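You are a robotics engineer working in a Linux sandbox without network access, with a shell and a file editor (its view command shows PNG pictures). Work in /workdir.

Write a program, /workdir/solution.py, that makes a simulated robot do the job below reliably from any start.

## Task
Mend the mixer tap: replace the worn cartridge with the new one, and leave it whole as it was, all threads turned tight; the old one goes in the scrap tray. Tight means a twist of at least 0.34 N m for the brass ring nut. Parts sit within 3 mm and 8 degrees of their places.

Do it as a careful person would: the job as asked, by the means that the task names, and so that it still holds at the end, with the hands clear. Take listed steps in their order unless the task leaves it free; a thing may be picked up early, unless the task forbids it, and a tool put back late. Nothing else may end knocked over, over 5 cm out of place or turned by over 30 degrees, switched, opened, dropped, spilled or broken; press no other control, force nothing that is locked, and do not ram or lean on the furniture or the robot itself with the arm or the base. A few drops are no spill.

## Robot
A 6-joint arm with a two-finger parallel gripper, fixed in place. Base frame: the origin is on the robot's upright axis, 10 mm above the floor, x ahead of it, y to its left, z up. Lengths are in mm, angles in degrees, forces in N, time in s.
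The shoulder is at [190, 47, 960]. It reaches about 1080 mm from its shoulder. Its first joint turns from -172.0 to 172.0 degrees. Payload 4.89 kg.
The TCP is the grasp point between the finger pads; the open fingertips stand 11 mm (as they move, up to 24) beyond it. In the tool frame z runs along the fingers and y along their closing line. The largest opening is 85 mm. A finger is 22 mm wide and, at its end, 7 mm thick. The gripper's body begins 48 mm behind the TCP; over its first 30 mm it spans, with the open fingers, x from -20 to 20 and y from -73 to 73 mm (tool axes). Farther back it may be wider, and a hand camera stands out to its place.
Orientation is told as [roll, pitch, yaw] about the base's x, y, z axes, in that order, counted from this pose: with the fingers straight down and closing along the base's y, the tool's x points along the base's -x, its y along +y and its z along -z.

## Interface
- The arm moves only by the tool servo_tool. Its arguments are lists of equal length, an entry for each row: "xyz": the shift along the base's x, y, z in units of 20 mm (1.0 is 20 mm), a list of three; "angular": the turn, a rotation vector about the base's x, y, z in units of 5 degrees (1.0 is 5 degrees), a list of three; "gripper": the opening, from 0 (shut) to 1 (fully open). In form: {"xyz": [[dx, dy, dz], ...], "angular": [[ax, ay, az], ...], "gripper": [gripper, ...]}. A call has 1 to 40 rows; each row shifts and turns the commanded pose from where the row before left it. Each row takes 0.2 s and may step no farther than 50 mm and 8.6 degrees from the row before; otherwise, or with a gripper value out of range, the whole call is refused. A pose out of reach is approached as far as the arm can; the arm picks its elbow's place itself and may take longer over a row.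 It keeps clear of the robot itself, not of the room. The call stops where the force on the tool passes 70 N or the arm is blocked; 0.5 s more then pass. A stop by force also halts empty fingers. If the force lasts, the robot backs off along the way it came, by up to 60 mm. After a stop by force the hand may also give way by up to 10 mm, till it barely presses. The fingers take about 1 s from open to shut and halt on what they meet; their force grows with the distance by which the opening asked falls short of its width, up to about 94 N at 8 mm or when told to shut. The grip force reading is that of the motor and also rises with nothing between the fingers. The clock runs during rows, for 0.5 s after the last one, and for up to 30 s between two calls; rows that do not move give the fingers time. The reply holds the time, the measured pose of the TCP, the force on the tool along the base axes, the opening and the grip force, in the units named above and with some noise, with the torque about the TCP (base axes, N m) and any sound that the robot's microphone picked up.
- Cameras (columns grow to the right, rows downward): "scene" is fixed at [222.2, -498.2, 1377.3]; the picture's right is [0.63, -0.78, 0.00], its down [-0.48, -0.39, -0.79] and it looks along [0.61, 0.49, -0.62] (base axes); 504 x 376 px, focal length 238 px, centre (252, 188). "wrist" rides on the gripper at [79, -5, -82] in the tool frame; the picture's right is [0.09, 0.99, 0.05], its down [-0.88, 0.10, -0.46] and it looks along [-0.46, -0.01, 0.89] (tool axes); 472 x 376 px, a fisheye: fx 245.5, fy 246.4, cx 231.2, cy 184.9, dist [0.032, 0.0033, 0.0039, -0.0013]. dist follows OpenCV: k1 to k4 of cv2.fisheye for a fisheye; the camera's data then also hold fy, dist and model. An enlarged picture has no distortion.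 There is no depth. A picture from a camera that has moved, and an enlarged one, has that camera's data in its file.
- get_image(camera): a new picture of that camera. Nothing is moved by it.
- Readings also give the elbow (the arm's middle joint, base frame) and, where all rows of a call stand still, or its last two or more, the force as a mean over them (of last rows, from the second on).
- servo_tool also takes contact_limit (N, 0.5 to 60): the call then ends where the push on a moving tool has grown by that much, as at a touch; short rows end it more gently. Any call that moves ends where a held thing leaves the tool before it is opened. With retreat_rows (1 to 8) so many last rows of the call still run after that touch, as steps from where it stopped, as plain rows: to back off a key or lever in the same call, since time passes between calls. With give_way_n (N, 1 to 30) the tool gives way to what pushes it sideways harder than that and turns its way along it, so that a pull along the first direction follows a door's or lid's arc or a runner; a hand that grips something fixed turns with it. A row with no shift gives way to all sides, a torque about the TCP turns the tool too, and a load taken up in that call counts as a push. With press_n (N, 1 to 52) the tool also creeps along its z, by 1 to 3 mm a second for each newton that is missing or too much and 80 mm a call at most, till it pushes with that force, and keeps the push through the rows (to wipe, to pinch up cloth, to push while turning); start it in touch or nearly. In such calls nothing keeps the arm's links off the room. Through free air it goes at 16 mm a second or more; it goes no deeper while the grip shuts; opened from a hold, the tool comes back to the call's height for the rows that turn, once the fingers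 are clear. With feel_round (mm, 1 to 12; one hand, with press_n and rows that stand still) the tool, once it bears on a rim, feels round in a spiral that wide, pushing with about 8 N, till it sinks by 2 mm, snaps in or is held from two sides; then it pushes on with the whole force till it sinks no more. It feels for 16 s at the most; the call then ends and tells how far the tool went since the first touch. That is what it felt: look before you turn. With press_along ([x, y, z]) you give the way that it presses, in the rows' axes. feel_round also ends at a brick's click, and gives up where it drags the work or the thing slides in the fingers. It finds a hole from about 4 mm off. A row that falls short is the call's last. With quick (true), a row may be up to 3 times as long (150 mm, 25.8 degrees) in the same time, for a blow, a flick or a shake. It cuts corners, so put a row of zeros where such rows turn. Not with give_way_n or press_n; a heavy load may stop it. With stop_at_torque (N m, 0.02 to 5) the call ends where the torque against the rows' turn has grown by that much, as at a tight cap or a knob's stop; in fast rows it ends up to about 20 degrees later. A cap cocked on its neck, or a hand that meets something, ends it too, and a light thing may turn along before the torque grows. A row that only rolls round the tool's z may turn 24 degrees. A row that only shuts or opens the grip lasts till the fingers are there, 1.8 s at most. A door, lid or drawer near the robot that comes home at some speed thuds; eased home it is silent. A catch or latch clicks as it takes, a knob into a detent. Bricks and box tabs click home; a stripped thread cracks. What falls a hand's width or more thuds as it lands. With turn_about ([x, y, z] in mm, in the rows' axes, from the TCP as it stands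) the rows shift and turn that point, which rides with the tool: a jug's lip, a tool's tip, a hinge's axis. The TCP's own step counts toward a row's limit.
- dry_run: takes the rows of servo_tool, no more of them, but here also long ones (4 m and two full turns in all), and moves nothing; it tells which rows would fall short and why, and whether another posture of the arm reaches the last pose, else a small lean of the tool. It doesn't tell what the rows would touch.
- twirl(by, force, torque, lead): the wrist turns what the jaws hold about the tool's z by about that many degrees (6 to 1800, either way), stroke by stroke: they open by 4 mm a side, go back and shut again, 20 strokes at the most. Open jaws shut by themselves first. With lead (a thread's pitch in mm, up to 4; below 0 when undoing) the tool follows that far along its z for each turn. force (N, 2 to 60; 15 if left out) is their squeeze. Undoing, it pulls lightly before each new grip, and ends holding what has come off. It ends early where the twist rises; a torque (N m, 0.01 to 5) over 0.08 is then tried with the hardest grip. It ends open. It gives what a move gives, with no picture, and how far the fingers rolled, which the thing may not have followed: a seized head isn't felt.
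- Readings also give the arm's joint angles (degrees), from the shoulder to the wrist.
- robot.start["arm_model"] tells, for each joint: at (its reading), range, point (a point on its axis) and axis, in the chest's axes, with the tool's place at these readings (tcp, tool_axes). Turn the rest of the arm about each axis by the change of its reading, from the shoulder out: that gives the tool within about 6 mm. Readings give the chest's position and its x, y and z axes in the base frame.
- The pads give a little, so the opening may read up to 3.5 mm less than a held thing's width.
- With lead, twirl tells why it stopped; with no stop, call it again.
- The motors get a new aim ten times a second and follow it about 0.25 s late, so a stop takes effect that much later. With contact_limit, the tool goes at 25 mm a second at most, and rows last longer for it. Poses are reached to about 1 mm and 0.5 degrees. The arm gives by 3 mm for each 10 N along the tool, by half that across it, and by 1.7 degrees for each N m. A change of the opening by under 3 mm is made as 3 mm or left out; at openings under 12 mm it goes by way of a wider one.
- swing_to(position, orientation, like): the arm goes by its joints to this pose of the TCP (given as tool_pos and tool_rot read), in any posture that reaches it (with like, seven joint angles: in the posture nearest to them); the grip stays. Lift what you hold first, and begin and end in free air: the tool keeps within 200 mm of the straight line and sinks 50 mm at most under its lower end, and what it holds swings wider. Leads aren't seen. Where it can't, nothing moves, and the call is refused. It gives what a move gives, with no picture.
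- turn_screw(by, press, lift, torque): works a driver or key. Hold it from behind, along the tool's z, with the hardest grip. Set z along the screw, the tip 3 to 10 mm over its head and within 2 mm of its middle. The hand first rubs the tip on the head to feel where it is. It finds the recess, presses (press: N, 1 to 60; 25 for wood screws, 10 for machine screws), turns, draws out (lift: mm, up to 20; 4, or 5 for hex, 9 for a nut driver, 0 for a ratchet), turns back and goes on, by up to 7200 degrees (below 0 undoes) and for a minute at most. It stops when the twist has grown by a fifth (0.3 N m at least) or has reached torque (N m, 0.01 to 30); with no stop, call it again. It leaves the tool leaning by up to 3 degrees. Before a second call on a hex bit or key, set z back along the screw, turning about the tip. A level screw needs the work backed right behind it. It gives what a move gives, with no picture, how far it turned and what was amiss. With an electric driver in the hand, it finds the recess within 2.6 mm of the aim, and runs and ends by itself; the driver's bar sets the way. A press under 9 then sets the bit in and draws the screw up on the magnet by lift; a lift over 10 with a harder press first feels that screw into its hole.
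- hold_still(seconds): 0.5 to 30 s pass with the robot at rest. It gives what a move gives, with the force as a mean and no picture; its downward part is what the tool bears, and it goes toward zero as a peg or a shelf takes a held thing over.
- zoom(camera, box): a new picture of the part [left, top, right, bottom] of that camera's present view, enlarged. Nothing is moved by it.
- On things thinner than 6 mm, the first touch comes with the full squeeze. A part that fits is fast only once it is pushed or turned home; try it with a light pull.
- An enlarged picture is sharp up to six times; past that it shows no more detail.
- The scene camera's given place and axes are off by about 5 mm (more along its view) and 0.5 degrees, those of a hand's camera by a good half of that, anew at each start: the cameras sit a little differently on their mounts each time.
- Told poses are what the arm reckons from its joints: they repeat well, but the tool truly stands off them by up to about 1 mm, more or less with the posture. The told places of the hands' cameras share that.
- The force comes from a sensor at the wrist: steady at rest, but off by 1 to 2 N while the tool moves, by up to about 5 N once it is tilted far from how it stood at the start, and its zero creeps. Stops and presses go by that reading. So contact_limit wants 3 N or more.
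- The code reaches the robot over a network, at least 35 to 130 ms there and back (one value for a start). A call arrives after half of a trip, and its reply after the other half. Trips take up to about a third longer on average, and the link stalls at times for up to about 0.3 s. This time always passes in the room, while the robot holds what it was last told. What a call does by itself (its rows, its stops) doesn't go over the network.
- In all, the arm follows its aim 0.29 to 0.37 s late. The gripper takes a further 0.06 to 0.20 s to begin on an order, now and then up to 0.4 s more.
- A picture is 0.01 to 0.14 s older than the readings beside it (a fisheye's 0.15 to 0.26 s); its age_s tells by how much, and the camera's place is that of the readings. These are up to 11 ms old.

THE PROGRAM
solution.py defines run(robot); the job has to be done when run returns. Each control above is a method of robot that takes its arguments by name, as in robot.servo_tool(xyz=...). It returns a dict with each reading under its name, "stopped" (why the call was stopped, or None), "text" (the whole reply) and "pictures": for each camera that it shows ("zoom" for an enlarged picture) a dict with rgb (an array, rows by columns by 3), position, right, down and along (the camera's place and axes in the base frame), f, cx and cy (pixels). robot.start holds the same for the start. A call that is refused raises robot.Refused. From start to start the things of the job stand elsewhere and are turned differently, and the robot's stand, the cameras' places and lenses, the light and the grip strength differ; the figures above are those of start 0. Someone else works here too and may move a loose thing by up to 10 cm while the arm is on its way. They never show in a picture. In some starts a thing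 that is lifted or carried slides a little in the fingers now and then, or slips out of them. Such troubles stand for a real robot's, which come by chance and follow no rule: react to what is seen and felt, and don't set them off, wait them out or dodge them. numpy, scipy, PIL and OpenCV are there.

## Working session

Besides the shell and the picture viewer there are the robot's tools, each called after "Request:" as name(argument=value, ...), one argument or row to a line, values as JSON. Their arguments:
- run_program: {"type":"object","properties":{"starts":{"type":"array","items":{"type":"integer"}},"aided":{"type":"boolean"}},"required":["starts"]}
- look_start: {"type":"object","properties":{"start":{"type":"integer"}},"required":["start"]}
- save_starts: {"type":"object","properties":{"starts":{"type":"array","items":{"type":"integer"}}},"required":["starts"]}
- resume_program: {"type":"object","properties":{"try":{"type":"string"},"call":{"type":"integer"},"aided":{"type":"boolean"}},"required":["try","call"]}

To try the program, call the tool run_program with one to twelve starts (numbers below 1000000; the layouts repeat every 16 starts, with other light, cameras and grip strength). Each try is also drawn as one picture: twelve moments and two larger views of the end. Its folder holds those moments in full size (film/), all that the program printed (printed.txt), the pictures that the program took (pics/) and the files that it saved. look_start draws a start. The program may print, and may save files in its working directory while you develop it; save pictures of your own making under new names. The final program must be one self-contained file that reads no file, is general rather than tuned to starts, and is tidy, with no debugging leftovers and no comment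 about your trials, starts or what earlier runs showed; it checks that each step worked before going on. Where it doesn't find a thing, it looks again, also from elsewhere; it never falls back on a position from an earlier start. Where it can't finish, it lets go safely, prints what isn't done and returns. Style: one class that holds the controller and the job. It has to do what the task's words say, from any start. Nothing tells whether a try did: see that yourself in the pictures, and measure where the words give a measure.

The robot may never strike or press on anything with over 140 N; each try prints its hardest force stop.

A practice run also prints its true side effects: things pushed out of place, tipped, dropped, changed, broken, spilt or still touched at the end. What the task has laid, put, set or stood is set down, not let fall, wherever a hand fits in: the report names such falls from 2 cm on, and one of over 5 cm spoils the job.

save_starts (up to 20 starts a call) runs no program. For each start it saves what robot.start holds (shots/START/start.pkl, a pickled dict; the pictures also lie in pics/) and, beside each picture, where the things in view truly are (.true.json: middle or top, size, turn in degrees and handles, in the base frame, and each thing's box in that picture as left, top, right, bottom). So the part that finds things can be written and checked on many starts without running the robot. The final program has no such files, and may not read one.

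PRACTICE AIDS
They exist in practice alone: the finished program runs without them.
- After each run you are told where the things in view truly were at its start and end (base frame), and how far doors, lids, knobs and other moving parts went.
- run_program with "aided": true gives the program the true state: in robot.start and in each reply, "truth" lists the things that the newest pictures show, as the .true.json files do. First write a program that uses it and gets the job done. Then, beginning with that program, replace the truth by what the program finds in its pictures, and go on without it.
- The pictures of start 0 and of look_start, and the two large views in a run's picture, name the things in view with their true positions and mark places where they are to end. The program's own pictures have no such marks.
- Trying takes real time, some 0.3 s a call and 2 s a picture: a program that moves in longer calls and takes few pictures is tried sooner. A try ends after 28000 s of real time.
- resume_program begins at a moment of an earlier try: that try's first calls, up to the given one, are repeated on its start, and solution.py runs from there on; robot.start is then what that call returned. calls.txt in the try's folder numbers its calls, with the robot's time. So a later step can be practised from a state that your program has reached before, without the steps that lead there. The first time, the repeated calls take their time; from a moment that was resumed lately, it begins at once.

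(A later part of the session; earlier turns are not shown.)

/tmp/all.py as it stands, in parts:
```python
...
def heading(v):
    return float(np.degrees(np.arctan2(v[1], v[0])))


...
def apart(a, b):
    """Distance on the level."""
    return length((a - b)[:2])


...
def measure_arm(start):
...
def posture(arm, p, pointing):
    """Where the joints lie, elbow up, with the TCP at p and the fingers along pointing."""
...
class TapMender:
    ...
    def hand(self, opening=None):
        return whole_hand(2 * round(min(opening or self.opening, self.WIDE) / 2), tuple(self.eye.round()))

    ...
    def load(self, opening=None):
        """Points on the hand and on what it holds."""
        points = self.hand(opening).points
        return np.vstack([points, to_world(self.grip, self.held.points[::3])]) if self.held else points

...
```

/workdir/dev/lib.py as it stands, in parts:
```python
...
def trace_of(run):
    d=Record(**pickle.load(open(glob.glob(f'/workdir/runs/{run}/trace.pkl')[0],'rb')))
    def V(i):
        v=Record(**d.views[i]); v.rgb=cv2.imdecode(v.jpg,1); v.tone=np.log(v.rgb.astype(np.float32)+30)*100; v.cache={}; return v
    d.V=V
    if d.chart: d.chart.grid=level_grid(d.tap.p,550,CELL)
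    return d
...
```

```bash
cd /workdir && cat src/45_room.py src/70_handling.py
```

```text
# -------------------------------------------------------- room for the arm

LINK_RADIUS = 52.0


@lru_cache(maxsize=None)
def whole_hand(opening, eye):
    """The hand with its flange, its camera and the socket on its back, in tool axes."""
    camera = np.vstack([eye + box_corners((-19, 25), (-20, 20), (-37, 7)), box_corners((30,), (-10, 10), (-128, -98))])
    socket = box_corners((-55, -30), (-24, 24), (-132, -79))
    shape = make_shape(hand_shape(opening).solids + [convex(camera), convex(socket), turned([(43, -215), (43, -140)])], [])
    points = np.vstack([surface(shape, 10)] + [solid.corners for solid in shape.solids[:-1]])
    return changed(shape, points=points, hull=points[ConvexHull(points).vertices])


def paint(chart, heights, points):
    np.maximum.at(heights, cells_of(chart, points), points[:, 2] - chart.grid[0, 0, 2])


def free_space(chart, heights):
    """The chart with each point's distance from the things on the table."""
    flat = np.array([cv2.distanceTransform((heights <= z + 1).astype(np.uint8), cv2.DIST_L2, 5) for z in LEVELS])
    flat = np.minimum(flat, 20) ** 2
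    squared = flat.copy()
    for k in range(1, 20):
        np.minimum(squared[k:], flat[:-k] + k * k, out=squared[k:])
    return changed(chart, heights=heights, distances=np.sqrt(squared) * CELL)


def distances(room, points):
    above = points[..., 2] - room.grid[0, 0, 2]
    level = np.clip(np.rint(above / CELL).astype(int), 0, len(LEVELS) - 1)
    return room.distances[(level, *cells_of(room, points))] + np.maximum(above - LEVELS[-1], 0)


def clearance(room, arm, pose, points):
    """How near the arm's links, and points that ride on the tool, come to the things on the table.

    The map only bounds heights from above, so a link that meets it high up counts as close, not as blocked.
    """
    joints = posture(arm, pose.p, pose.R[:, 2])
    chain = np.array([joints.head, joints.neck, joints.wrist, (joints.wrist + joints.elbow) / 2, joints.elbow])
    links = np.vstack([chain[:-1] + t * np.diff(chain, axis=0) for t in (0, 0.25, 0.5, 0.75)])
    points, table = to_world(pose, points), room.grid[0, 0, 2]
    headroom = links[:, 2] - LINK_RADIUS - table
    if points[:, 2].min() < table - 1 or headroom.min() < 10:
        return -10.0
    gaps = np.maximum(distances(room, links) - LINK_RADIUS, np.where(headroom > 215, 13, -10))
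    return min(distances(room, points).min(), gaps.min())


def in_sight(room, eye, point):
    """Whether nothing on the table stands between an eye and the surroundings of a point."""
    return distances(room, np.linspace(point + 12 * unit(eye - point), eye, 30)).min() > 6


def taut(lifts):
    """The lowest arch over a row of heights."""
    arch = np.array(lifts, float)
    for i, j in itertools.combinations(range(len(lifts)), 2):
        arch[i:j + 1] = np.maximum(arch[i:j + 1], np.linspace(lifts[i], lifts[j], j - i + 1))
    return arch


def route(room, arm, start, goal, points):
    """Poses that lead over whatever stands between two others."""
    def lifted(pose, by):
        return within_reach(arm, shifted(pose, by * UP))

    margin = min(20, *(clearance(room, arm, lifted(end, 15), points) - 1 for end in (start, goal)))
    poses = [start] + steps_to(arm, start, goal, 14)
    lifts = [next((by for by in range(0, 480, 8) if clearance(room, arm, lifted(pose, by), points) >= max(margin, 3)), 480)
             for pose in poses]
    return [lifted(pose, by) for pose, by in zip(poses, taut(lifts))] + [goal]


# ----------------------------------------------------------------- the tray

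TRAY_RIM = 31.0
TRAY_FLOOR = 4.0


def redness(view):
    tone = smoothed(view, 0.8)
    red = tone[..., 0] - tone[..., 1:].max(2)
    return red - np.median(red[usable(view) > 0])


def trays_in(views, grid):
    """Frames of the tray-sized red boxes, scaled to their half sizes, the likeliest first."""
    shown = [laid_flat(view, redness(view), grid) for view in views]
    red = sum((values > 30) & seen for values, seen in shown) > 0.6 * sum(seen for _, seen in shown)
    labels, count = ndimage.label(ndimage.binary_fill_holes(red))
    step, found = length(grid[1, 0] - grid[0, 0]), []
    for label in np.flatnonzero(np.bincount(labels.ravel()) * step ** 2 > 2500)[1:]:
        points = grid[labels == label]
        middle, size, yaw = cv2.minAreaRect(points[:, :2].astype(np.float32))
        size = np.array(size) + step / 2
        doubt = length(np.log(np.sort(size) / (112, 134))) + abs(1 - len(points) * step ** 2 / size.prod())
        found.append(changed(frame(at_height(middle, grid[0, 0, 2]), euler(yaw), (*size / 2, 1)), doubt=doubt))
    return sorted(found, key=lambda tray: tray.doubt)


def beyond_tray(tray, points):
    """How far points lie outside the tray's outline; below zero inside it."""
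    return ((np.abs(to_local(tray, points)) - 1) * tray.scale)[..., :2].max(-1)


def beyond_plate(tap, points):
    middle, half = np.mean(PLATE, 1), np.ptp(PLATE, axis=1) / 2
    return (np.abs(to_local(tap, points)[..., :2] - middle) - half).max(-1) * tap.scale[0]

    # Finding parts

    def ground_under(self, spot):
        if beyond_plate(self.tap, spot) < 0:
            return at_height(spot, to_world(self.tap, PLATE_TOP * UP)[2])
        return at_height(spot, self.tap.p[2] + TRAY_FLOOR * (beyond_tray(self.tray, spot) < 0))

    def believable(self, view, part, place, share=0.55):
        """Whether a fit is close all round, of the right colour, over the table and not inside anything else."""
        edges, others = to_world(place, part.shape.edges[:, :3]), self.screens(part)
        clash = any(inside(shape, to_local(other, edges), 5).mean() > 0.12 for shape, other in others)
        sunk = apart(middle_of(part, place), self.tap.p) < 25 and place.p[2] < self.seat_of(part).p[2] - 9
        return (place.share >= share and not clash and not sunk and self.chart.top[cells_of(self.chart, place.p)]
                and colour_fits(view, part, place, others) and weakest_share(view, part.shape, place, others) > share + 0.04)

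    def recheck(self, part):
        """Measures a part anew from where the hand is. Gives whether it is still about where it was."""
        view = self.look(points_of(part)[::9], 16)
        place = locate([view], part, [part.place], lattice(((2, 0, 0), 4), ((0, 2, 0), 4)), AT_REST, self.screens(part))
        if not self.believable(view, part, place):
            return False
        part.place = squared_up(part, with_lugs([view], place, self.screens(part)) if part is self.new else place)
        return True

    def search_round(self, views, part, spot, radius):
        """The best fit of a part that rests near a spot on that spot's level, any way up or leaning on something."""
        shifts, others = lattice(((3, 0, 0), int(radius / 3)), ((0, 3, 0), int(radius / 3))), self.screens(part)
        views, fits = [without_edges(view, others) for view in views], []
        spin = euler(heading(part.place.R[:, 0]) if part.place else 0)
        for turns, spread in ((stances(part), AT_REST), (LEANING, ANYHOW)):
            places = [resting(part, spin @ R, self.tap.scale, spot) for R in turns]
            fits.append(locate(views, part, places, shifts, spread, others, tries=6))
            if fits[-1].share > 0.7:
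                return preferring(*fits)
        return self.search_askew(views, part, preferring(*fits))

    def search_askew(self, views, part, place, start=None):
        """The fit given, or a clearly better one that leans another way near it or near a start."""
        start, leans = start or place, lattice(((13, 0, 0), 3), ((0, 13, 0), 3))
        middle = middle_of(part, start)
        places = [carried(start, frame(middle), frame(middle, turn(lean))) for lean in leans]
        shifts = lattice(((3, 0, 0), 4), ((0, 3, 0), 4), (6 * UP, 2))
        return preferring(place, locate(views, part, places, shifts, ANYHOW, self.screens(part), tries=6))

    def search_tap(self, views, part):
        """The best fit of a part that sits on the tap, home or not."""
        seats = [self.seat_of(part, spin) for spin in (range(0, 360, 6) if part is self.lever else (0,))]
        shifts = lattice(((3, 0, 0), 2), ((0, 3, 0), 2), (3 * UP, 6)) + 15 * UP
        place = locate(views, part, seats, shifts, ON_TAP, self.screens(part))
        return place if place.share > 0.7 else self.search_askew(views, part, place)

    def inspect(self, part):
        """Measures a part from two sides, near where it is thought to be. Gives whether it is there."""
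        views, middle = [], middle_of(part)
        for turned_by in (70, -20):
            if not self.go_over(middle, 80, turned_by, part):
                return False
            views.append(self.look(points_of(part)[::9], 28))
        if self.on_tap(part):
            place = self.search_tap(views, part)
        else:
            place = self.search_round(views, part, self.ground_under(middle), 24)
        if place.share < 0.7:
            place = self.search_askew(views, part, place, part.place)
        if part is self.new:
            place = with_lugs(views, place, self.screens(part))
        part.place = squared_up(part, place) if self.believable(views[-1], part, place, 0.5) else None
        return part.place is not None

    def guesses(self, part):
        """Places where a missing part may be, as seen from here, the likeliest first."""
        found, glance = [], self.glance()
        spots = strangers(glance, self.room([part]))[:4] + [(self.tap.p, 70), (self.tray.p, 45)]
        if part is self.new and self.spot_new([glance]) is not None:
            spots.insert(0, (part.place.p, 45))
        mouth = to_world(self.tap, (MOUTH - 4) * UP)
        for spot, radius in [(self.ground_under(spot), min(radius, 75)) for spot, radius in spots] + [(mouth, 21)]:
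            view = self.look(spot + 35 * UP, radius + 50)
            places = [self.search_round([view], part, spot, radius)]
            if spot is mouth:
                places.append(self.search_tap([view], part))
            found += [place for place in places if self.believable(view, part, place, 0.42)]
            if any(place.share > 0.7 for place in found):
                break
        return sorted(found, key=lambda place: -place.score)[:2]

    def find(self, part):
        """Finds a part: where it was last, and failing that from several places over the table."""
        self.set_fingers(self.WIDE)
        last = at_height(middle_of(part) if part.place else self.tap.p, self.tap.p[2])
        if part.place and self.inspect(part):
            return
        ways = euler(self.bearing(self.tap.p))
        stands = [(last, 190, 0), (last, 230, 120), (last, 230, -120)]
        stands += [(self.tap.p + ways @ (-40, aside, 0), 300, 0) for aside in (0, -200, 200, -380, 380)]
        for stand in stands:
            for guess in self.guesses(part) if self.go_over(*stand) else ():
                part.place = guess
                if self.inspect(part):
                    return
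        raise Failure(f"the {part.name} wasn't found")

    def find_tray(self):
        """Measures the tray anew, since it is loose too."""
        self.set_fingers(self.WIDE)
        for rise, turned_by in ((170, 0), (280, 60), (280, -60)):
            self.go_over(self.tray.p, rise, turned_by)
            for tray in trays_in([self.glance()], level_grid(self.tray.p, 220, 3))[:1]:
                if np.abs(np.sort(tray.scale) - np.sort(self.tray.scale)).max() < 9:
                    self.tray = tray if apart(tray.p, self.tray.p) > 7 else self.tray
                    return

    # Picking up and setting down

    def pose_for(self, grip, place):
        """The tool's pose at which a part, held so, has that frame."""
        return carried(frame(), grip, place)

    def shortfall(self, room, pose, points, rise):
        """A cost for poor clearance at a pose and above it; infinite if the arm can't be there."""
        poses = [pose, shifted(pose, rise)]
        if not all(reachable(self.arm, p, 3) for p in poses):
            return np.inf
        gap = min(clearance(room, self.arm, p, points) for p in poses)
        return np.inf if gap < 3 else max(0, 26 - gap) ** 2 / 4 + abs(roll_of(self.arm, pose)) / 20

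    def rest_cost(self, part, grip, opening):
        return min([np.inf] + [way[0] for way in ways_to_rest(part, grip, self.hand(opening))])

    def ranked_grasps(self, part, place, use):
        """The grasps of a part, the best first. use(part, grip, opening) gives the cost of what is to follow."""
        ranked = []
        for grasp in grasps(part, place):
            grip, opening = carried(place, grasp, frame()), grasp.width + 12
            if grasp.cost < np.inf and not inside(self.hand(opening), to_world(grip, part.points[::6])).any():
                ranked.append(changed(grasp, cost=grasp.cost + use(part, grip, opening)))
        return sorted(ranked, key=lambda grasp: grasp.cost)

    def choose_grasp(self, part, use):
        """The best grasp of a part that there is room for, if any, and the opening to come with."""
        on_tap = self.on_tap(part)
        room = self.room([part], 0 if on_tap else points_of(part)[:, 2].min() - self.tap.p[2], column=not on_tap)
        least, best = np.inf, None
        for grasp, (spare, narrow) in itertools.product(self.ranked_grasps(part, part.place, use), ((16, 0), (7, 25))):
            if grasp.cost < least:
                opening = min(self.WIDE, grasp.width + spare)
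                cost = grasp.cost + narrow + self.shortfall(room, grasp, self.hand(opening).points, -45 * grasp.R[:, 2])
                if cost < least:
                    least, best = cost, (grasp, opening)
        return best

    def plan_drag(self, part):
        """A pose in which the shut fingertips bear on top of a part, and a shift that draws it toward open table."""
        points, middle, hand = points_of(part), middle_of(part), self.hand(2).points
        room = self.room([part], points[:, 2].min() - self.tap.p[2])

        def merit(way):
            open_way = sum(np.minimum(distances(room, points + s * way), 12).mean() for s in (8, 16, 24))
            end = middle + 24 * way
            return (8 * open_way + distances(room, end + 110 * UP) - max(apart(end, self.arm.root), 780) / 2
                    + min(room.inset[cells_of(room, end)], 70))

        way = max((towards(angle) for angle in range(0, 360, 10)), key=merit)
        tops = [p for p in points[::7] if p[2] > points[np.linalg.norm((points - p)[:, :2], axis=1) < 13, 2].max() - 1.5]
        options = []
        for top, yaw, pitch in itertools.product(tops[::1 + len(tops) // 8], range(0, 360, 30), (0, 15, -15, 35, -35)):
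            pose = tool_pose(top, yaw, pitch)
            pose = shifted(pose, top - to_world(pose, np.array([11 * np.sign(-pose.R[2, 0].round(2)), 0, fingertip(0)])))
            cost = self.shortfall(room, pose, hand, 24 * way + 10 * UP) + 2 * abs(pitch) + apart(top, middle)
            options.append((cost, len(options), pose))
        if not options or min(options)[0] == np.inf or self.on_tap(part):
            raise Upset(f"there is no room to get at the {part.name}")
        return min(options)[2], 24 * way

    def drag_out(self, part):
        pose, shift = self.plan_drag(part)
        self.set_fingers(2)
        self.travel(within_reach(self.arm, shifted(pose, 20 * UP)))
        self.zero_force()
        self.move(shifted(pose, 4 * UP), pace=5)
        self.push(2, pose.p[2] - 6)
        self.move(shifted(self.aim, shift), pace=2.5)
        self.move(within_reach(self.arm, shifted(self.aim, 20 * UP)), pace=5)

    def make_room(self, part):
        """Takes a neighbour away from a part that can't be grasped, or else drags the part out."""
        for other in self.placed(part):
            near = apart(middle_of(other), middle_of(part)) < 70 and not self.on_tap(other)
            if near and self.inspect(other) and self.choose_grasp(other, self.rest_cost):
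                self.pick_up(other, self.rest_cost)
                return self.set_down()
        return self.drag_out(part)

    def reach_for(self, part, use):
        """Brings the open fingers round a part, looking once more just before. Gives the grasp's width."""
        choice = self.choose_grasp(part, use)
        if not choice:
            self.make_room(part)
            raise Upset(f"the {part.name} was hemmed in")
        grasp, self.opening = choice
        approach = fingertip(self.opening) + 10 - to_local(grasp, points_of(part))[:, 2].min()
        self.travel(within_reach(self.arm, drawn_back(grasp, min(approach, 62))))
        before = middle_of(part)
        if not self.recheck(part):
            raise Upset(f"the {part.name} has been moved")
        if not self.on_tap(part):
            grasp = shifted(grasp, at_height(middle_of(part) - before, 0))
            self.move(shifted(self.aim, at_height(middle_of(part) - before, 0)))
        if self.touch_down(grasp, 6) > 5:
            raise Upset(f"the fingers met something at the {part.name}")
        return grasp.width

    def take_hold(self, part, width):
        self.set_fingers(width - self.SQUEEZE)
        self.held, self.grip = part, carried(part.place, self.pose(), frame())

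    def pick_up(self, part, use):
        """Lifts a part from the table, or draws it off the tap."""
        on_tap = self.on_tap(part)
        width = self.reach_for(part, use)
        self.take_hold(part, width)
        if on_tap:
            self.draw_off(part, width)
        else:
            self.move(within_reach(self.arm, shifted(self.aim, 14 * UP)), pace=5)
        self.check_grip()

    def overlap(self, part):
        """How far a part has to rise to be clear of the tap."""
        top = MOUTH if part.shape is CARTRIDGE else self.worn.seat + self.worn.height
        return to_world(self.tap, top * UP)[2] - part.place.p[2]

    def draw_off(self, part, width):
        start = self.aim
        self.set_fingers(self.opening if part is self.nut else 0)
        self.move(shifted(start, 28 * UP), pace=4)
        self.opening = width - self.SQUEEZE
        self.move(shifted(start, max(self.overlap(part) + 9, 30) * UP), pace=8)

    def check_grip(self):
        """Measures how the held part sits in the fingers. Gives how far it has shifted since the last time."""
        part, tool = self.held, self.pose()
        part.place = carried(self.grip, frame(), tool)
        if not self.gripping():
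            raise Upset(f"the {part.name} isn't in the fingers")
        view, others = self.look(points_of(part)[::9], 14 if part is self.lever else 28), self.screens(part)
        x, y, z = tool.R.T
        place = locate([view], part, [part.place], lattice((2 * x, 2), (2 * y, 1), (2 * z, 2)), IN_FINGERS, others, tool.R)
        if place.share < 0.7:
            middle = frame(middle_of(part))
            places = [carried(changed(part.place, R=part.place.R @ euler(spin)), middle, changed(middle, R=turn(y * pitch)))
                      for pitch in range(-63, 64, 7) for spin in (range(-16, 17, 8) if part is self.lever else (0,))]
            slid = locate([view], part, places, lattice((2.5 * x, 9), (2.5 * z, 9)) + 12 * z, IN_FINGERS, others, tool.R, 6)
            place = slid if slid.score > 1.12 * place.score else place
        if place.share < 0.4:
            raise Upset(f"the {part.name} isn't seen in the fingers")
        shift = np.linalg.norm(points_of(part, place) - points_of(part), axis=1).max()
        part.place, self.grip = place, carried(place, tool, frame())
        return shift

    def carry(self, plan, rise):
        """Takes the held part to a rise over the pose that plan() gives, anew if it slides on the way. Gives that pose."""
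        for _ in range(4):
            goal = plan()
            self.travel(shifted(goal, rise * UP))
            wanted = carried(self.grip, frame(), goal)
            if self.check_grip() < 4:
                goal = self.pose_for(self.grip, wanted)
                self.move(shifted(goal, rise * UP))
                self.trim()
                return goal
        raise Upset(f"the {self.held.name} keeps sliding in the fingers")

    def free_spots(self, room):
        """Open places on the table for putting a part aside, the handiest first."""
        grid = room.grid
        away, out = np.linalg.norm(grid - self.tap.p, axis=2), np.linalg.norm((grid - self.arm.root)[..., :2], axis=2)
        cost = (away + 0.5 * np.linalg.norm(grid - self.aim.p, axis=2) + 6 * np.maximum(0, 80 - room.distances[0])
                + 6 * np.maximum(0, 95 - room.inset) + 3 * np.maximum(0, abs(out - 680) - 130))
        for spot in self.shunned:
            cost += 900 * (np.linalg.norm((grid - spot)[..., :2], axis=2) < 80)
        return [grid[cell] for cell in peaks(-cost, 7, 12) if room.distances[0][cell] > 40 and room.inset[cell] > 45]

    def plan_rest(self, in_tray=False):
        """The tool's pose that rests the held part, as upright as can be, in the tray or on an open place.

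        Where it can't be stood up at once, it is left so that there is room for the next grasp.
        """
        part, room, points = self.held, self.room(floor=TRAY_FLOOR), self.load(self.opening + 16)
        spots = [at_height(self.tray.p, self.tap.p[2] + TRAY_FLOOR)] if in_tray else self.free_spots(room)
        for _, stance, R in ways_to_rest(part, self.grip, self.hand(self.opening + 16)):
            lying = frame((0, 0, 0), R @ self.grip.R, self.tap.scale)
            sequel = self.ranked_grasps(part, lying, self.rest_cost)[:1] if stance and not in_tray else []
            options = [(np.inf,)]
            for (rank, spot), yaw in itertools.product(enumerate(spots), range(0, 360, 15)):
                place = resting(part, euler(yaw) @ lying.R, self.tap.scale, spot)
                pose = self.pose_for(self.grip, place)
                pose = shifted(pose, max(0, spot[2] - to_world(pose, points)[:, 2].min()) * UP)
                cost = 8 * rank + self.shortfall(room, pose, points, 50 * UP) + length(turn_between(self.aim, pose)) / 10
                for grasp in sequel:
                    cost += min(300, self.shortfall(room, carried(grasp, lying, place), self.hand().points, 50 * UP))
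                if in_tray or room.inset[cells_of(room, points_of(part, place))].min() > 12:
                    options.append((cost, len(options), pose))
            if min(options)[0] < np.inf:
                return min(options)[2]
        raise Upset(f"there is no room to set the {part.name} down")

    def set_down(self, in_tray=False):
        goal = self.carry(lambda: self.plan_rest(in_tray), 40 if in_tray else 16)
        short = self.touch_down(shifted(goal, -9 * UP), 4)
        if not 1.5 < short < 24:
            self.shunned.append(goal.p)
            self.move(shifted(self.aim, 20 * UP), pace=8)
            raise Upset(f"the {self.held.name} didn't come to rest where it should")
        self.let_go()

    def let_go(self):
        """Opens the fingers and draws them back past the part."""
        part, width = self.held, self.reading["grip_width"]
        part.place, self.held = carried(self.grip, frame(), self.pose()), None
        self.set_fingers(width + 7)
        self.set_fingers(width + 15)
        back = fingertip(self.opening) + 8 - to_world(self.grip, part.points)[:, 2].min()
        self.move(within_reach(self.arm, drawn_back(self.aim, min(back, 60))), pace=8)
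```

```bash
cd /workdir && ls runs/027_start67 runs/027_start67/film; grep -l "robot's body" runs/*/log.txt
```

```text
runs/027_start67:
calls.txt
film
film.png
log.txt
pics
printed.txt
solution.py
trace.pkl

runs/027_start67/film:
00_0s.png
01_23s.png
02_36s.png
03_58s.png
04_80s.png
05_100s.png
06_115s.png
07_136s.png
08_160s.png
09_189s.png
10_211s.png
11_244s.png
runs/018_start2/log.txt
runs/019_start3/log.txt
runs/020_start3/log.txt
runs/021_start19/log.txt
runs/021_start3/log.txt
runs/024_start35/log.txt
runs/025_start35/log.txt
runs/026_start35/log.txt
runs/027_start67/log.txt
```

View /workdir/runs/027_start67/film.png

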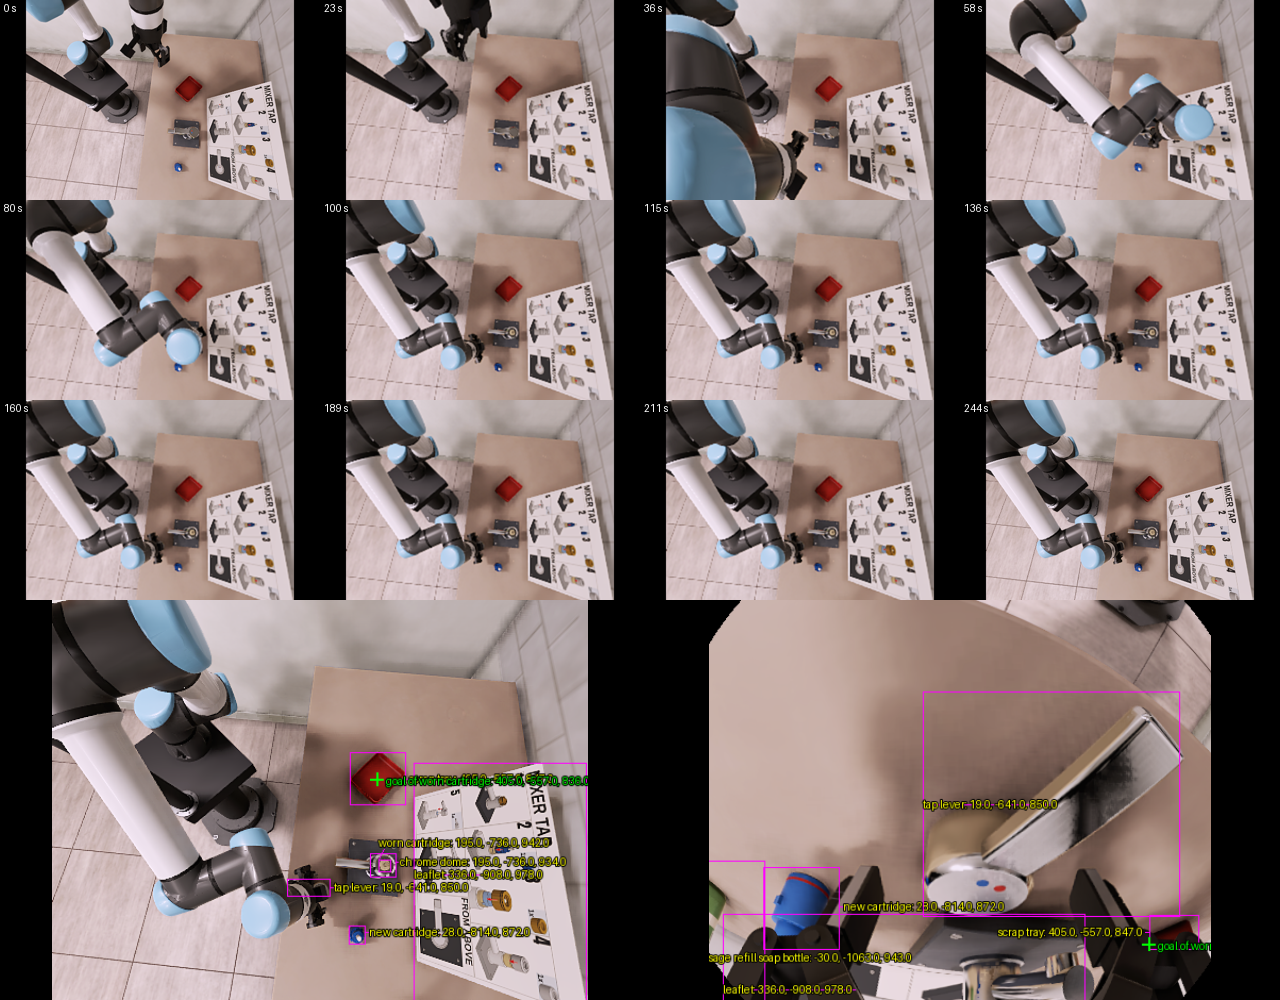

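```bash
cd /workdir && cat src/80_job.py; for f in $(grep -l "robot's body" runs/*/log.txt); do echo $f; grep "robot's body" $f | cut -c1-70 | awk '{$1="";print}' | cut -c1-26 | sort -u | tr '\n' ' '; echo; done; tail -3 runs/027_start67/calls.txt | cut -c1-300
```

```text
    # Work at the tap

    def seating(self, room, part, grip, opening):
        """The cost and pose of the best way to hold a part, gripped so, in its seat."""
        poses = [self.pose_for(grip, self.seat_of(part, spin)) for spin in part.spins]
        costs = [self.shortfall(room, pose, self.hand(opening).points, 70 * UP) for pose in poses]
        costs[0] -= 30 * (part is self.dome)
        return min(costs), poses[int(np.argmin(costs))]

    def offer(self, part):
        """Puts an upright part on the tap and pushes it as far as it readily goes."""
        room = self.room([part], column=False)

        def plan():
            cost, pose = self.seating(room, part, self.grip, self.opening + 16)
            if cost == np.inf:
                raise Upset(f"the {part.name} sits too badly in the fingers")
            return pose

        self.pick_up(part, lambda *hold: min(500, self.seating(room, *hold)[0]))
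        tall = part is self.nut or part is self.dome
        goal = self.carry(plan, (74 if tall else 36) * self.tap.scale[2])
        if tall:
            wanted = carried(self.grip, frame(), goal)
            self.touch_down(shifted(goal, 46 * self.tap.scale[2] * UP))
            self.check_grip()
            goal = self.pose_for(self.grip, wanted)
            self.move(shifted(goal, 46 * self.tap.scale[2] * UP), pace=5)
            self.trim()
        self.zero_force()
        self.touch_down(shifted(goal, 6 * UP), 4)
        self.push(10, goal.p[2] - 3)
        if self.pose().p[2] - goal.p[2] < part.fit and part is not self.nut and "snap" not in self.heard:
            self.set_fingers(0)
            self.push(self.FIRM, goal.p[2] - 3)
        if part is self.new:
            self.find_slots(goal.p[2])
        self.ease()
        self.let_go()

    def zero_force(self):
        self.drive([], still=3)
        self.tare, self.heard = self.tare + self.force(), ""

    def find_slots(self, home):
        """Turns the new cartridge a little either way while its lugs stand on the rim beside their slots."""
        spun = 0
        for spin in (4, -4, 9, -9):
            if not 2.5 < self.pose().p[2] - home < 8:
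                break
            self.ease()
            self.move(carried(self.aim, self.tap, changed(self.tap, R=euler(spin - spun) @ self.tap.R)), pace=2)
            spun = spin
            self.push(self.FIRM, home - 3)

    def stroke(self, grasp):
        """The ends of the widest turn that the hand has room for at a grasp on the tap."""
        room, rolls = self.room([self.nut], column=False), np.arange(-155, 156, 10)
        poses = [pose_from(self.arm, grasp.p, -UP, roll) for roll in rolls]
        gaps = np.array([clearance(room, self.arm, pose, self.hand(grasp.width + 12).points) for pose in poses])
        for margin in (18, 12, 6):
            labels, count = ndimage.label(gaps >= margin)
            run = rolls[labels == 1 + np.bincount(labels, minlength=2)[1:].argmax()]
            if len(run) > 5:
                return run[0], run[-1]
        raise Failure("there is no room to turn the ring nut")

    def roll_to(self, roll, rise=0.0, pace=20, **options):
        """Turns the hand about its own axis to an angle of the last joint."""
        start, angle = self.aim, roll - roll_of(self.arm, self.aim)
        shares = np.linspace(0, 1, int(abs(angle) / pace) + 2)[1:]
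        return self.drive([frame(start.p + t * rise * UP, start.R @ euler(t * angle)) for t in shares], **options)

    def reach_nut(self, end):
        """Brings the open fingers round the ring nut at one end (0 or 1) of their stroke. Gives its width and the stroke."""
        place = changed(self.seat_of(self.nut), p=at_height(self.tap.p, self.nut.place.p[2]))
        grasp = next(grasps(self.nut, place, (0,)))
        ends = self.stroke(grasp)
        pose = pose_from(self.arm, grasp.p, -UP, ends[end])
        self.opening = grasp.width + 12
        self.travel(shifted(pose, 45 * UP))
        self.trim()
        self.zero_force()
        if self.touch_down(pose, 6) > 4:
            raise Upset("the fingers met something at the ring nut")
        return grasp.width, ends

    def unscrew(self):
        """Undoes the ring nut stroke by stroke, with a light pull after each, and lifts it off."""
        width, (left, right) = self.reach_nut(1)
        gain = self.THREAD * (right - left) / 360
        for _ in range(int(2900 / (right - left))):
            self.set_fingers(width - 5)
            self.move(shifted(self.aim, 1.5 * UP), still=0)
            self.roll_to(left, gain)
            self.nut.place = shifted(self.nut.place, gain * UP)
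            self.move(shifted(self.aim, 5 * UP))
            if self.force()[2] > -3.5:
                self.nut.place = shifted(self.nut.place, 6 * UP)
                self.take_hold(self.nut, width)
                self.draw_off(self.nut, width)
                self.check_grip()
                return
            self.move(shifted(self.aim, -6.5 * UP), still=0)
            self.set_fingers(width + 12)
            self.roll_to(right, still=0)
        raise Upset("the ring nut doesn't come off")

    def screw_on(self):
        """Runs the ring nut down its thread and tightens it. Gives whether the torque was reached."""
        width, (left, right) = self.reach_nut(0)
        gain = self.THREAD * (right - left) / 360
        for _ in range(int(2900 / (right - left))):
            self.set_fingers(width - 4)
            self.move(shifted(self.aim, -1.5 * UP), still=0)
            snug = self.roll_to(right, -gain, pace=8, stop_at_torque=0.2)
            self.set_fingers(width + 12)
            self.roll_to((left + right) / 2 - 20 if snug else left, 0 if snug else 1.5)
            if snug:
                self.note(self.robot.twirl(by=40, force=40, torque=self.TIGHT, lead=self.THREAD))
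                tight, self.aim = "torque asked for" in self.reading["text"], self.pose()
                self.set_fingers(width + 12)
                if tight:
                    self.move(drawn_back(self.aim, 45), pace=10)
                    return True
        self.move(drawn_back(self.aim, 45), pace=10)
        return False

    def press_on(self, part):
        """Presses a part down with the fingertips. Gives whether it snapped in or withstood the whole push."""
        self.set_fingers(28 * self.tap.scale[0] if part is self.dome else 0)
        top = at_height(self.tap.p, to_world(part.place, part.height * UP)[2] + fingertip(self.opening))
        room = self.room([part], column=False)
        poses = [tool_pose(top, yaw) for yaw in range(0, 360, 15)]
        pose = min(poses, key=lambda p: self.shortfall(room, p, self.hand().points, 30 * UP))
        self.travel(shifted(pose, 32 * UP))
        self.zero_force()
        self.touch_down(pose)
        self.push(self.FIRM, pose.p[2] - self.proud(part) - 5)
        home = "snap" in self.heard or self.force()[2] > self.FIRM
        self.ease()
        self.set_fingers(self.opening + 12)
        self.move(shifted(pose, 32 * UP), pace=8)
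        return home

    # The steps

    def put_aside(self):
        """Brings the held part over an open place, unless it is still partly on the tap."""
        self.check_grip()
        if not self.on_tap(self.held) or self.overlap(self.held) < 0:
            self.travel(shifted(self.plan_rest(), 45 * UP))

    def recover(self):
        """After an upset: lets things settle, lowers what is still held until it rests, and backs the hand off."""
        self.note(self.robot.hold_still(seconds=1.5))
        self.aim = self.pose()
        for action in (self.put_aside, lambda: self.touch_down(changed(self.aim, p=at_height(self.aim.p, self.tap.p[2])), 4)):
            with suppress(Upset):
                if self.held and self.gripping():
                    action()
        if self.held:
            self.held.place, self.held = carried(self.grip, frame(), self.pose()), None
        with suppress(Upset):
            self.set_fingers(self.reading["grip_width"] + 12)
            self.try_for(drawn_back(self.aim, 45))

    def persist(self, step, *arguments):
        """Repeats a step until it reports that it is done."""
        for _ in range(self.ATTEMPTS):
            try:
                if step(*arguments):
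                    return
            except Upset as upset:
                print(f"Trying again: {upset}")
                self.recover()
        raise Failure("it didn't work in several attempts")

    def stands_free(self, part):
        return tilt_of(part.place) < 8 and part.place.p[2] < self.tap.p[2] + 8 and beyond_tray(self.tray, part.place.p) > 0

    def take_off(self, part):
        """One attempt at getting the lever, dome or ring nut to stand on the table."""
        self.find(part)
        if self.stands_free(part):
            return True
        if part is self.nut and self.proud(part) < part.fit:
            self.unscrew()
        else:
            self.pick_up(part, self.rest_cost)
        self.set_down()
        return False

    def scrap(self):
        """One attempt at getting the worn cartridge into the tray."""
        self.find_tray()
        self.find(self.worn)
        points = points_of(self.worn)
        if beyond_tray(self.tray, points).max() < 0 and points[:, 2].min() < self.tap.p[2] + 10:
            return True
        self.pick_up(self.worn, lambda *hold: 0)
        self.set_down(in_tray=True)
        return False

    def proud(self, part):
        """How high a part stands over its seat; infinite if it isn't squarely on the tap."""
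        seat = self.seat_of(part)
        askew = min(abs(wrap(heading(part.place.R[:, 0]) - heading(seat.R[:, 0]) - spin)) for spin in part.spins)
        if not self.on_tap(part) or tilt_of(part.place) > 8 or (part is self.lever and askew > 4):
            return np.inf
        return part.place.p[2] - seat.p[2]

    def put_on(self, part):
        """One attempt at getting a part home on the tap."""
        self.find(part)
        proud = self.proud(part)
        if proud < (2.8 if part.fast else 1.5 if part is self.new else -np.inf):
            return True
        if proud < part.fit and not part.fast:
            part.fast = self.screw_on() if part is self.nut else self.press_on(part)
        elif part is self.nut and part.fast and self.on_tap(part):
            part.fast = False
            self.unscrew()
            self.set_down()
        elif tilt_of(part.place) > 25:
            self.pick_up(part, self.rest_cost)
            self.set_down()
        else:
            part.fast = False
            self.offer(part)
            part.fast = "snap" in self.heard
        return False

    def mend(self):
        steps = [(f"taking off the {part.name}", self.take_off, part) for part in (self.lever, self.dome, self.nut)]
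        steps.append(("scrapping the worn cartridge", self.scrap))
        steps += [(f"fitting the {part.name}", self.put_on, part) for part in (self.new, self.nut, self.dome, self.lever)]
        steps.append(("the last look into the tray", self.scrap))
        try:
            self.survey()
            while steps:
                self.persist(*steps[0][1:])
                steps.pop(0)
            print("The tap is mended.")
        except (Failure, Upset, self.robot.Refused) as trouble:
            print(f"Stopped: {trouble}. Not done: {', '.join(step[0] for step in steps)}.")
            self.recover()
        if self.chart:
            with suppress(Upset):
                self.go_over(self.tap.p - 80 * towards(self.bearing(self.tap.p)), 300)


def run(robot):
    TapMender(robot).mend()
runs/018_start2/log.txt
 . [ 55.3 -549.7 1228.1] o 
runs/019_start3/log.txt
 . [ -35.8 -545.1 1285.6]   . [ -35.9 -545.2 1286.6]  
runs/020_start3/log.txt
 . [ -26.5 -546.9 1286.2]   . [ -29.4 -545.8 1286.5]   . [ -3. -671.3 1251.8] of  . [ -35.6 -545.3 1284.9]  
runs/021_start19/log.txt
 . [ -3. -672.4 1270.7] of  . [ 159.1 -448.6 1265.1]   . [ 160.2 -447.3 1264.9]   . [ 160.3 -448.3 1265.2]   . [ 205.8 -398.6 1259.2]  
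runs/021_start3/log.txt
 . [ -26.5 -546.9 1286.2]   . [ -29.4 -545.8 1286.5]   . [ -35.6 -545.3 1284.9]   . [ -5.6 -670.9 1271.1] o  . [ 230.7 -456.8 1300.4]   . [ 230.7 -456.9 1300.4]   . [ 230.8 -457. 1300.4] o  . [ 231.6 -456.6 1300.5]   . [ 232.1 -455.2 1299.6]   . [ 232.1 -455.3 1299.5]  
runs/024_start35/log.txt
 . [ -1. -667.6 1276.5] of  . [ 134.6 -544.5 1327.7]   . [ 195.8 -456.3 1308.4]   . [ 195.9 -456.3 1308.3]   . [ 220. -420. 1301.9] of  . [ 220.5 -418.5 1302. ]  
runs/025_start35/log.txt
 . [ -0.4 -666.5 1278.2] o  . [ 134.5 -544.6 1327.9]   . [ 195.5 -455.9 1309.8]   . [ 195.6 -456.1 1309.6]   . [ 216.6 -424.8 1303.6]  
runs/026_start35/log.txt
 . [ -1.9 -667.6 1276.3] o  . [ 134.6 -545. 1327.9] o  . [ 194.1 -456.2 1308.8]   . [ 194.3 -456.2 1308.8]   . [ 214. -425.1 1303.3] o 
runs/027_start67/log.txt
 . [ -1.4 -666.8 1271.6] o  . [ 156.3 -541.2 1340.5]   . [ 216.9 -461. 1319.1] o  . [ 217.1 -461. 1319. ] o  . [ 217.1 -461. 1319.1] o  . [ 217.1 -461.1 1319.1]   . [ 29.9 -666.5 870.3] of  . [ 30.3 -666.7 871.2] of  . [ 30.3 -666.7 871.3] of  . [ 33.3 -668.2 884.6] of  . [ 33.4 -668.3 884.8] of 
159 241.2 s servo_tool
160 242.3 s servo_tool
161 243.6 s servo_tool
```

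```bash
cd /workdir && ls shots | head -30 | tr '\n' ' '; cat > /tmp/a.py <<'E'
exec(open('/workdir/dev/lib.py').read())
import re
for s in range(16):
    try: st=pickle.load(open(f'/workdir/shots/{s}/start.pkl','rb'))
    except Exception as e: print(s,e); continue
    import json
    t=json.load(open(glob.glob(f'/workdir/shots/{s}/pics/*scene*.true.json')[0]))
    t=t if isinstance(t,list) else t.get('things',t)
    d=[x for x in t if x['name']=='chrome dome']
    arm=measure_arm(st); c=np.array(st['pictures']['scene']['position'])
    print(s,'root',arm.root,'cam',c,'bearing %.0f r %.0f'%(heading(c-arm.root),apart(c,arm.root)), 'tap', d and ('%.0f r %.0f'%(heading(d[0]['centre']-arm.root),apart(np.array(d[0]['centre']),arm.root)), d[0]['centre']), 'q',st['joint angles'][0])
d=trace_of('027_start67'); arm=measure_arm(d.start)
for i in (0,1,2,3,4,5,6,7,23):
    v=d.V(i); j=posture(arm,v.hand.p,v.hand.R[:,2]); print(i,v.call,v.hand.p,'elbow',j.elbow,'wrist',j.wrist,'neck',j.neck,'head',j.head,'swing %.0f'%j.swing)
print(d.start.keys(), d.start['arm_model'])
E
python3 /tmp/a.py; ls runs/027_start67/pics | head -4; cat runs/027_start67/pics/000_scene.json
```

```text
0 1 10 11 12 13 14 15 2 3 4 5 6 7 8 9 0 root [ 60.    0.  959.8] cam [ 222.2 -498.2 1377.3] bearing -72 r 524 tap ('-12 r 847', [888.0, -180.0, 844.0]) q -70.0
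1 root [ 60.1   0.2 959.9] cam [ 220.9 -649.  1451.5] bearing -76 r 669 tap ('-19 r 854', [868.0, -277.0, 759.0]) q -82.1
2 root [ 60.    0.  959.9] cam [ 400.2 -647.1 1379.7] bearing -62 r 731 tap ('-28 r 755', [728.0, -351.0, 839.0]) q -71.4
3 root [ 59.8   0.  960.2] cam [ 219.8 -649.5 1622.4] bearing -76 r 669 tap ('-80 r 748', [195.0, -736.0, 934.0]) q -113.7
4 root [ 60.    0.  959.9] cam [  51.   647.4 1280.9] bearing 91 r 647 tap ('27 r 680', [667.0, 307.0, 751.0]) q -35.4
5 root [ 60.1  -0.1 960. ] cam [ 401.7  497.1 1267.6] bearing 56 r 603 tap ('-16 r 822', [851.0, -225.0, 737.0]) q -75.6
6 root [ 60.1   0.1 960. ] cam [  52.2 -498.4 1619.6] bearing -91 r 499 tap ('-16 r 793', [824.0, -214.0, 932.0]) q -19.9
7 root [ 60.    0.1 960. ] cam [  51.8 -497.8 1308.3] bearing -91 r 498 tap ('-17 r 763', [791.0, -218.0, 779.0]) q 14.5
8 root [ 59.9  -0.1 959.8] cam [  51.7  497.1 1384.8] bearing 91 r 497 tap ('-22 r 819', [821.0, -303.0, 851.0]) q -27.6
9 root [ 60.1   0.1 960. ] cam [ 403.  -649.5 1415.7] bearing -62 r 735 tap ('-16 r 784', [814.0, -216.0, 731.0]) q -57.4
10 root [ 60.   -0.1 960.1] cam [  53.  -498.6 1277.5] bearing -91 r 499 tap ('-8 r 740', [793.0, -101.0, 747.0]) q 11.5
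11 root [ 60.   -0.1 960. ] cam [ 399.3 -498.4 1580. ] bearing -56 r 603 tap ('-17 r 796', [821.0, -234.0, 879.0]) q -0.2
12 root [ 60.    0.1 960.1] cam [  51.5 -497.9 1444.5] bearing -91 r 498 tap ('-24 r 796', [788.0, -321.0, 903.0]) q -19.8
13 root [ 59.9   0.1 960.1] cam [  51.5 -499.6 1508.5] bearing -91 r 500 tap ('-35 r 771', [689.0, -446.0, 820.0]) q -53.8
14 root [ 60.   0. 960.] cam [  52.9 -649.3 1498.9] bearing -91 r 649 tap ('-24 r 725', [722.0, -296.0, 806.0]) q -90.7
15 root [ 60.    0.  960.1] cam [ 401.5  497.5 1469.5] bearing 56 r 603 tap ('-12 r 728', [771.0, -157.0, 776.0]) q -66.7
0 4 [ 156.4 -541.1 1340.4] elbow [  56.2  -32.8 1383.8] wrist [  16.4 -381.3 1558.7] neck [ 149.5 -396.5 1558.7] head [ 138.3 -494.1 1577.2] swing -97
1 6 [ 372.6 -452.  1340.7] elbow [  66.8  -18.  1384.7] wrist [ 191.6 -351.  1549.5] neck [ 317.1 -303.9 1549.5] head [ 351.1 -394.5 1574.9] swing -69
2 13 [ 217.1 -461.  1319.1] elbow [  59.4   33.5 1383.8] wrist [  65.4 -325.4 1541.1] neck [ 199.4 -323.2 1541.1] head [ 201.1 -421.8 1557.5] swing -89
3 20 [ 217.1 -461.  1319.1] elbow [  59.4   33.5 1383.8] wrist [  65.4 -325.4 1541.1] neck [ 199.4 -323.2 1541.1] head [ 201.1 -421.8 1557.5] swing -89
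4 22 [ 378.3 -588.8 1271.4] elbow [ 104.3 -140.7 1358.7] wrist [ 215.  -492.3 1491.9] neck [ 342.8 -452.  1491.9] head [ 372.4 -545.9 1509.6] swing -73
5 23 [ 378.3 -588.8 1271.4] elbow [ 104.3 -140.7 1358.7] wrist [ 215.  -492.3 1491.9] neck [ 342.8 -452.  1491.9] head [ 372.4 -545.9 1509.6] swing -73
6 26 [  -1.3 -667.  1271.6] elbow [  13.5 -138.9 1359. ] wrist [-103.1 -488.1 1493.7] neck [  24.  -530.5 1493.7] head [  -7.2 -624.1 1509.8] swing -108
7 27 [  -1.3 -667.  1271.6] elbow [  13.5 -138.9 1359. ] wrist [-103.1 -488.1 1493.7] neck [  24.  -530.5 1493.7] head [  -7.2 -624.1 1509.8] swing -108
23 60 [  33.4 -668.3  884.8] elbow [ -12.3 -189.1 1333.8] wrist [-126.7 -488.6 1108.4] neck [  -1.5 -536.4 1108.4] head [ -37.1 -629.7 1113.1] swing -111
dict_keys(['stopped', 'text', 'clock', 'tool_pos', 'tool_rot', 'ft_force', 'torque', 'grip_width', 'grip_force', 'joint angles', 'elbow', 'chest position', 'chest axes', 'truth', 'arm_model']) {'at': [-84.55, -5.84, 0.0, 84.11, 78.27, 89.98, -84.55], 'range': [[-170.0, 170.0], [-95.0, 112.0], [0.0, 0.0], [2.0, 164.0], [-66.0, 273.0], [-170.0, 170.0], [-175.0, 175.0]], 'point': [[60.0, 0.0, 0.0], [197.4, 13.1, 0.0], [197.4, 13.1, 0.0], [62.9, 43.7, 422.8], [99.3, -338.3, 502.5], [225.8, -326.3, 502.5], [235.3, -425.8, 402.5]], 'axis': [[0.0, 0.0, 1.0], [0.9955, 0.0951, 0.0], [0.0, 0.0, 0.0], [0.9955, 0.0951, 0.0], [-0.9955, -0.0951, 0.0], [-0.0951, 0.9955, 0.0], [0.0004, 0.0001, -1.0]], 'slides': [False, False, False, False, False, False, False], 'tcp': [235.4, -425.8, 260.4], 'tool_axes': [[-1.0, 0.0, -0.0004], [0.0, 1.0, 0.0001], [0.0004, 0.0001, -1.0]]}
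000_scene.json
000_scene.png
000_wrist.json
000_wrist.png
{"position": [50.8, -649.3, 1622.4], "right": [0.7108, -0.7034, 0.0], "down": [-0.6717, -0.6788, -0.2969], "along": [0.2088, 0.211, -0.9549], "f": 243.9, "cx": 252.0, "cy": 188.0, "age_s": 0.065}
```

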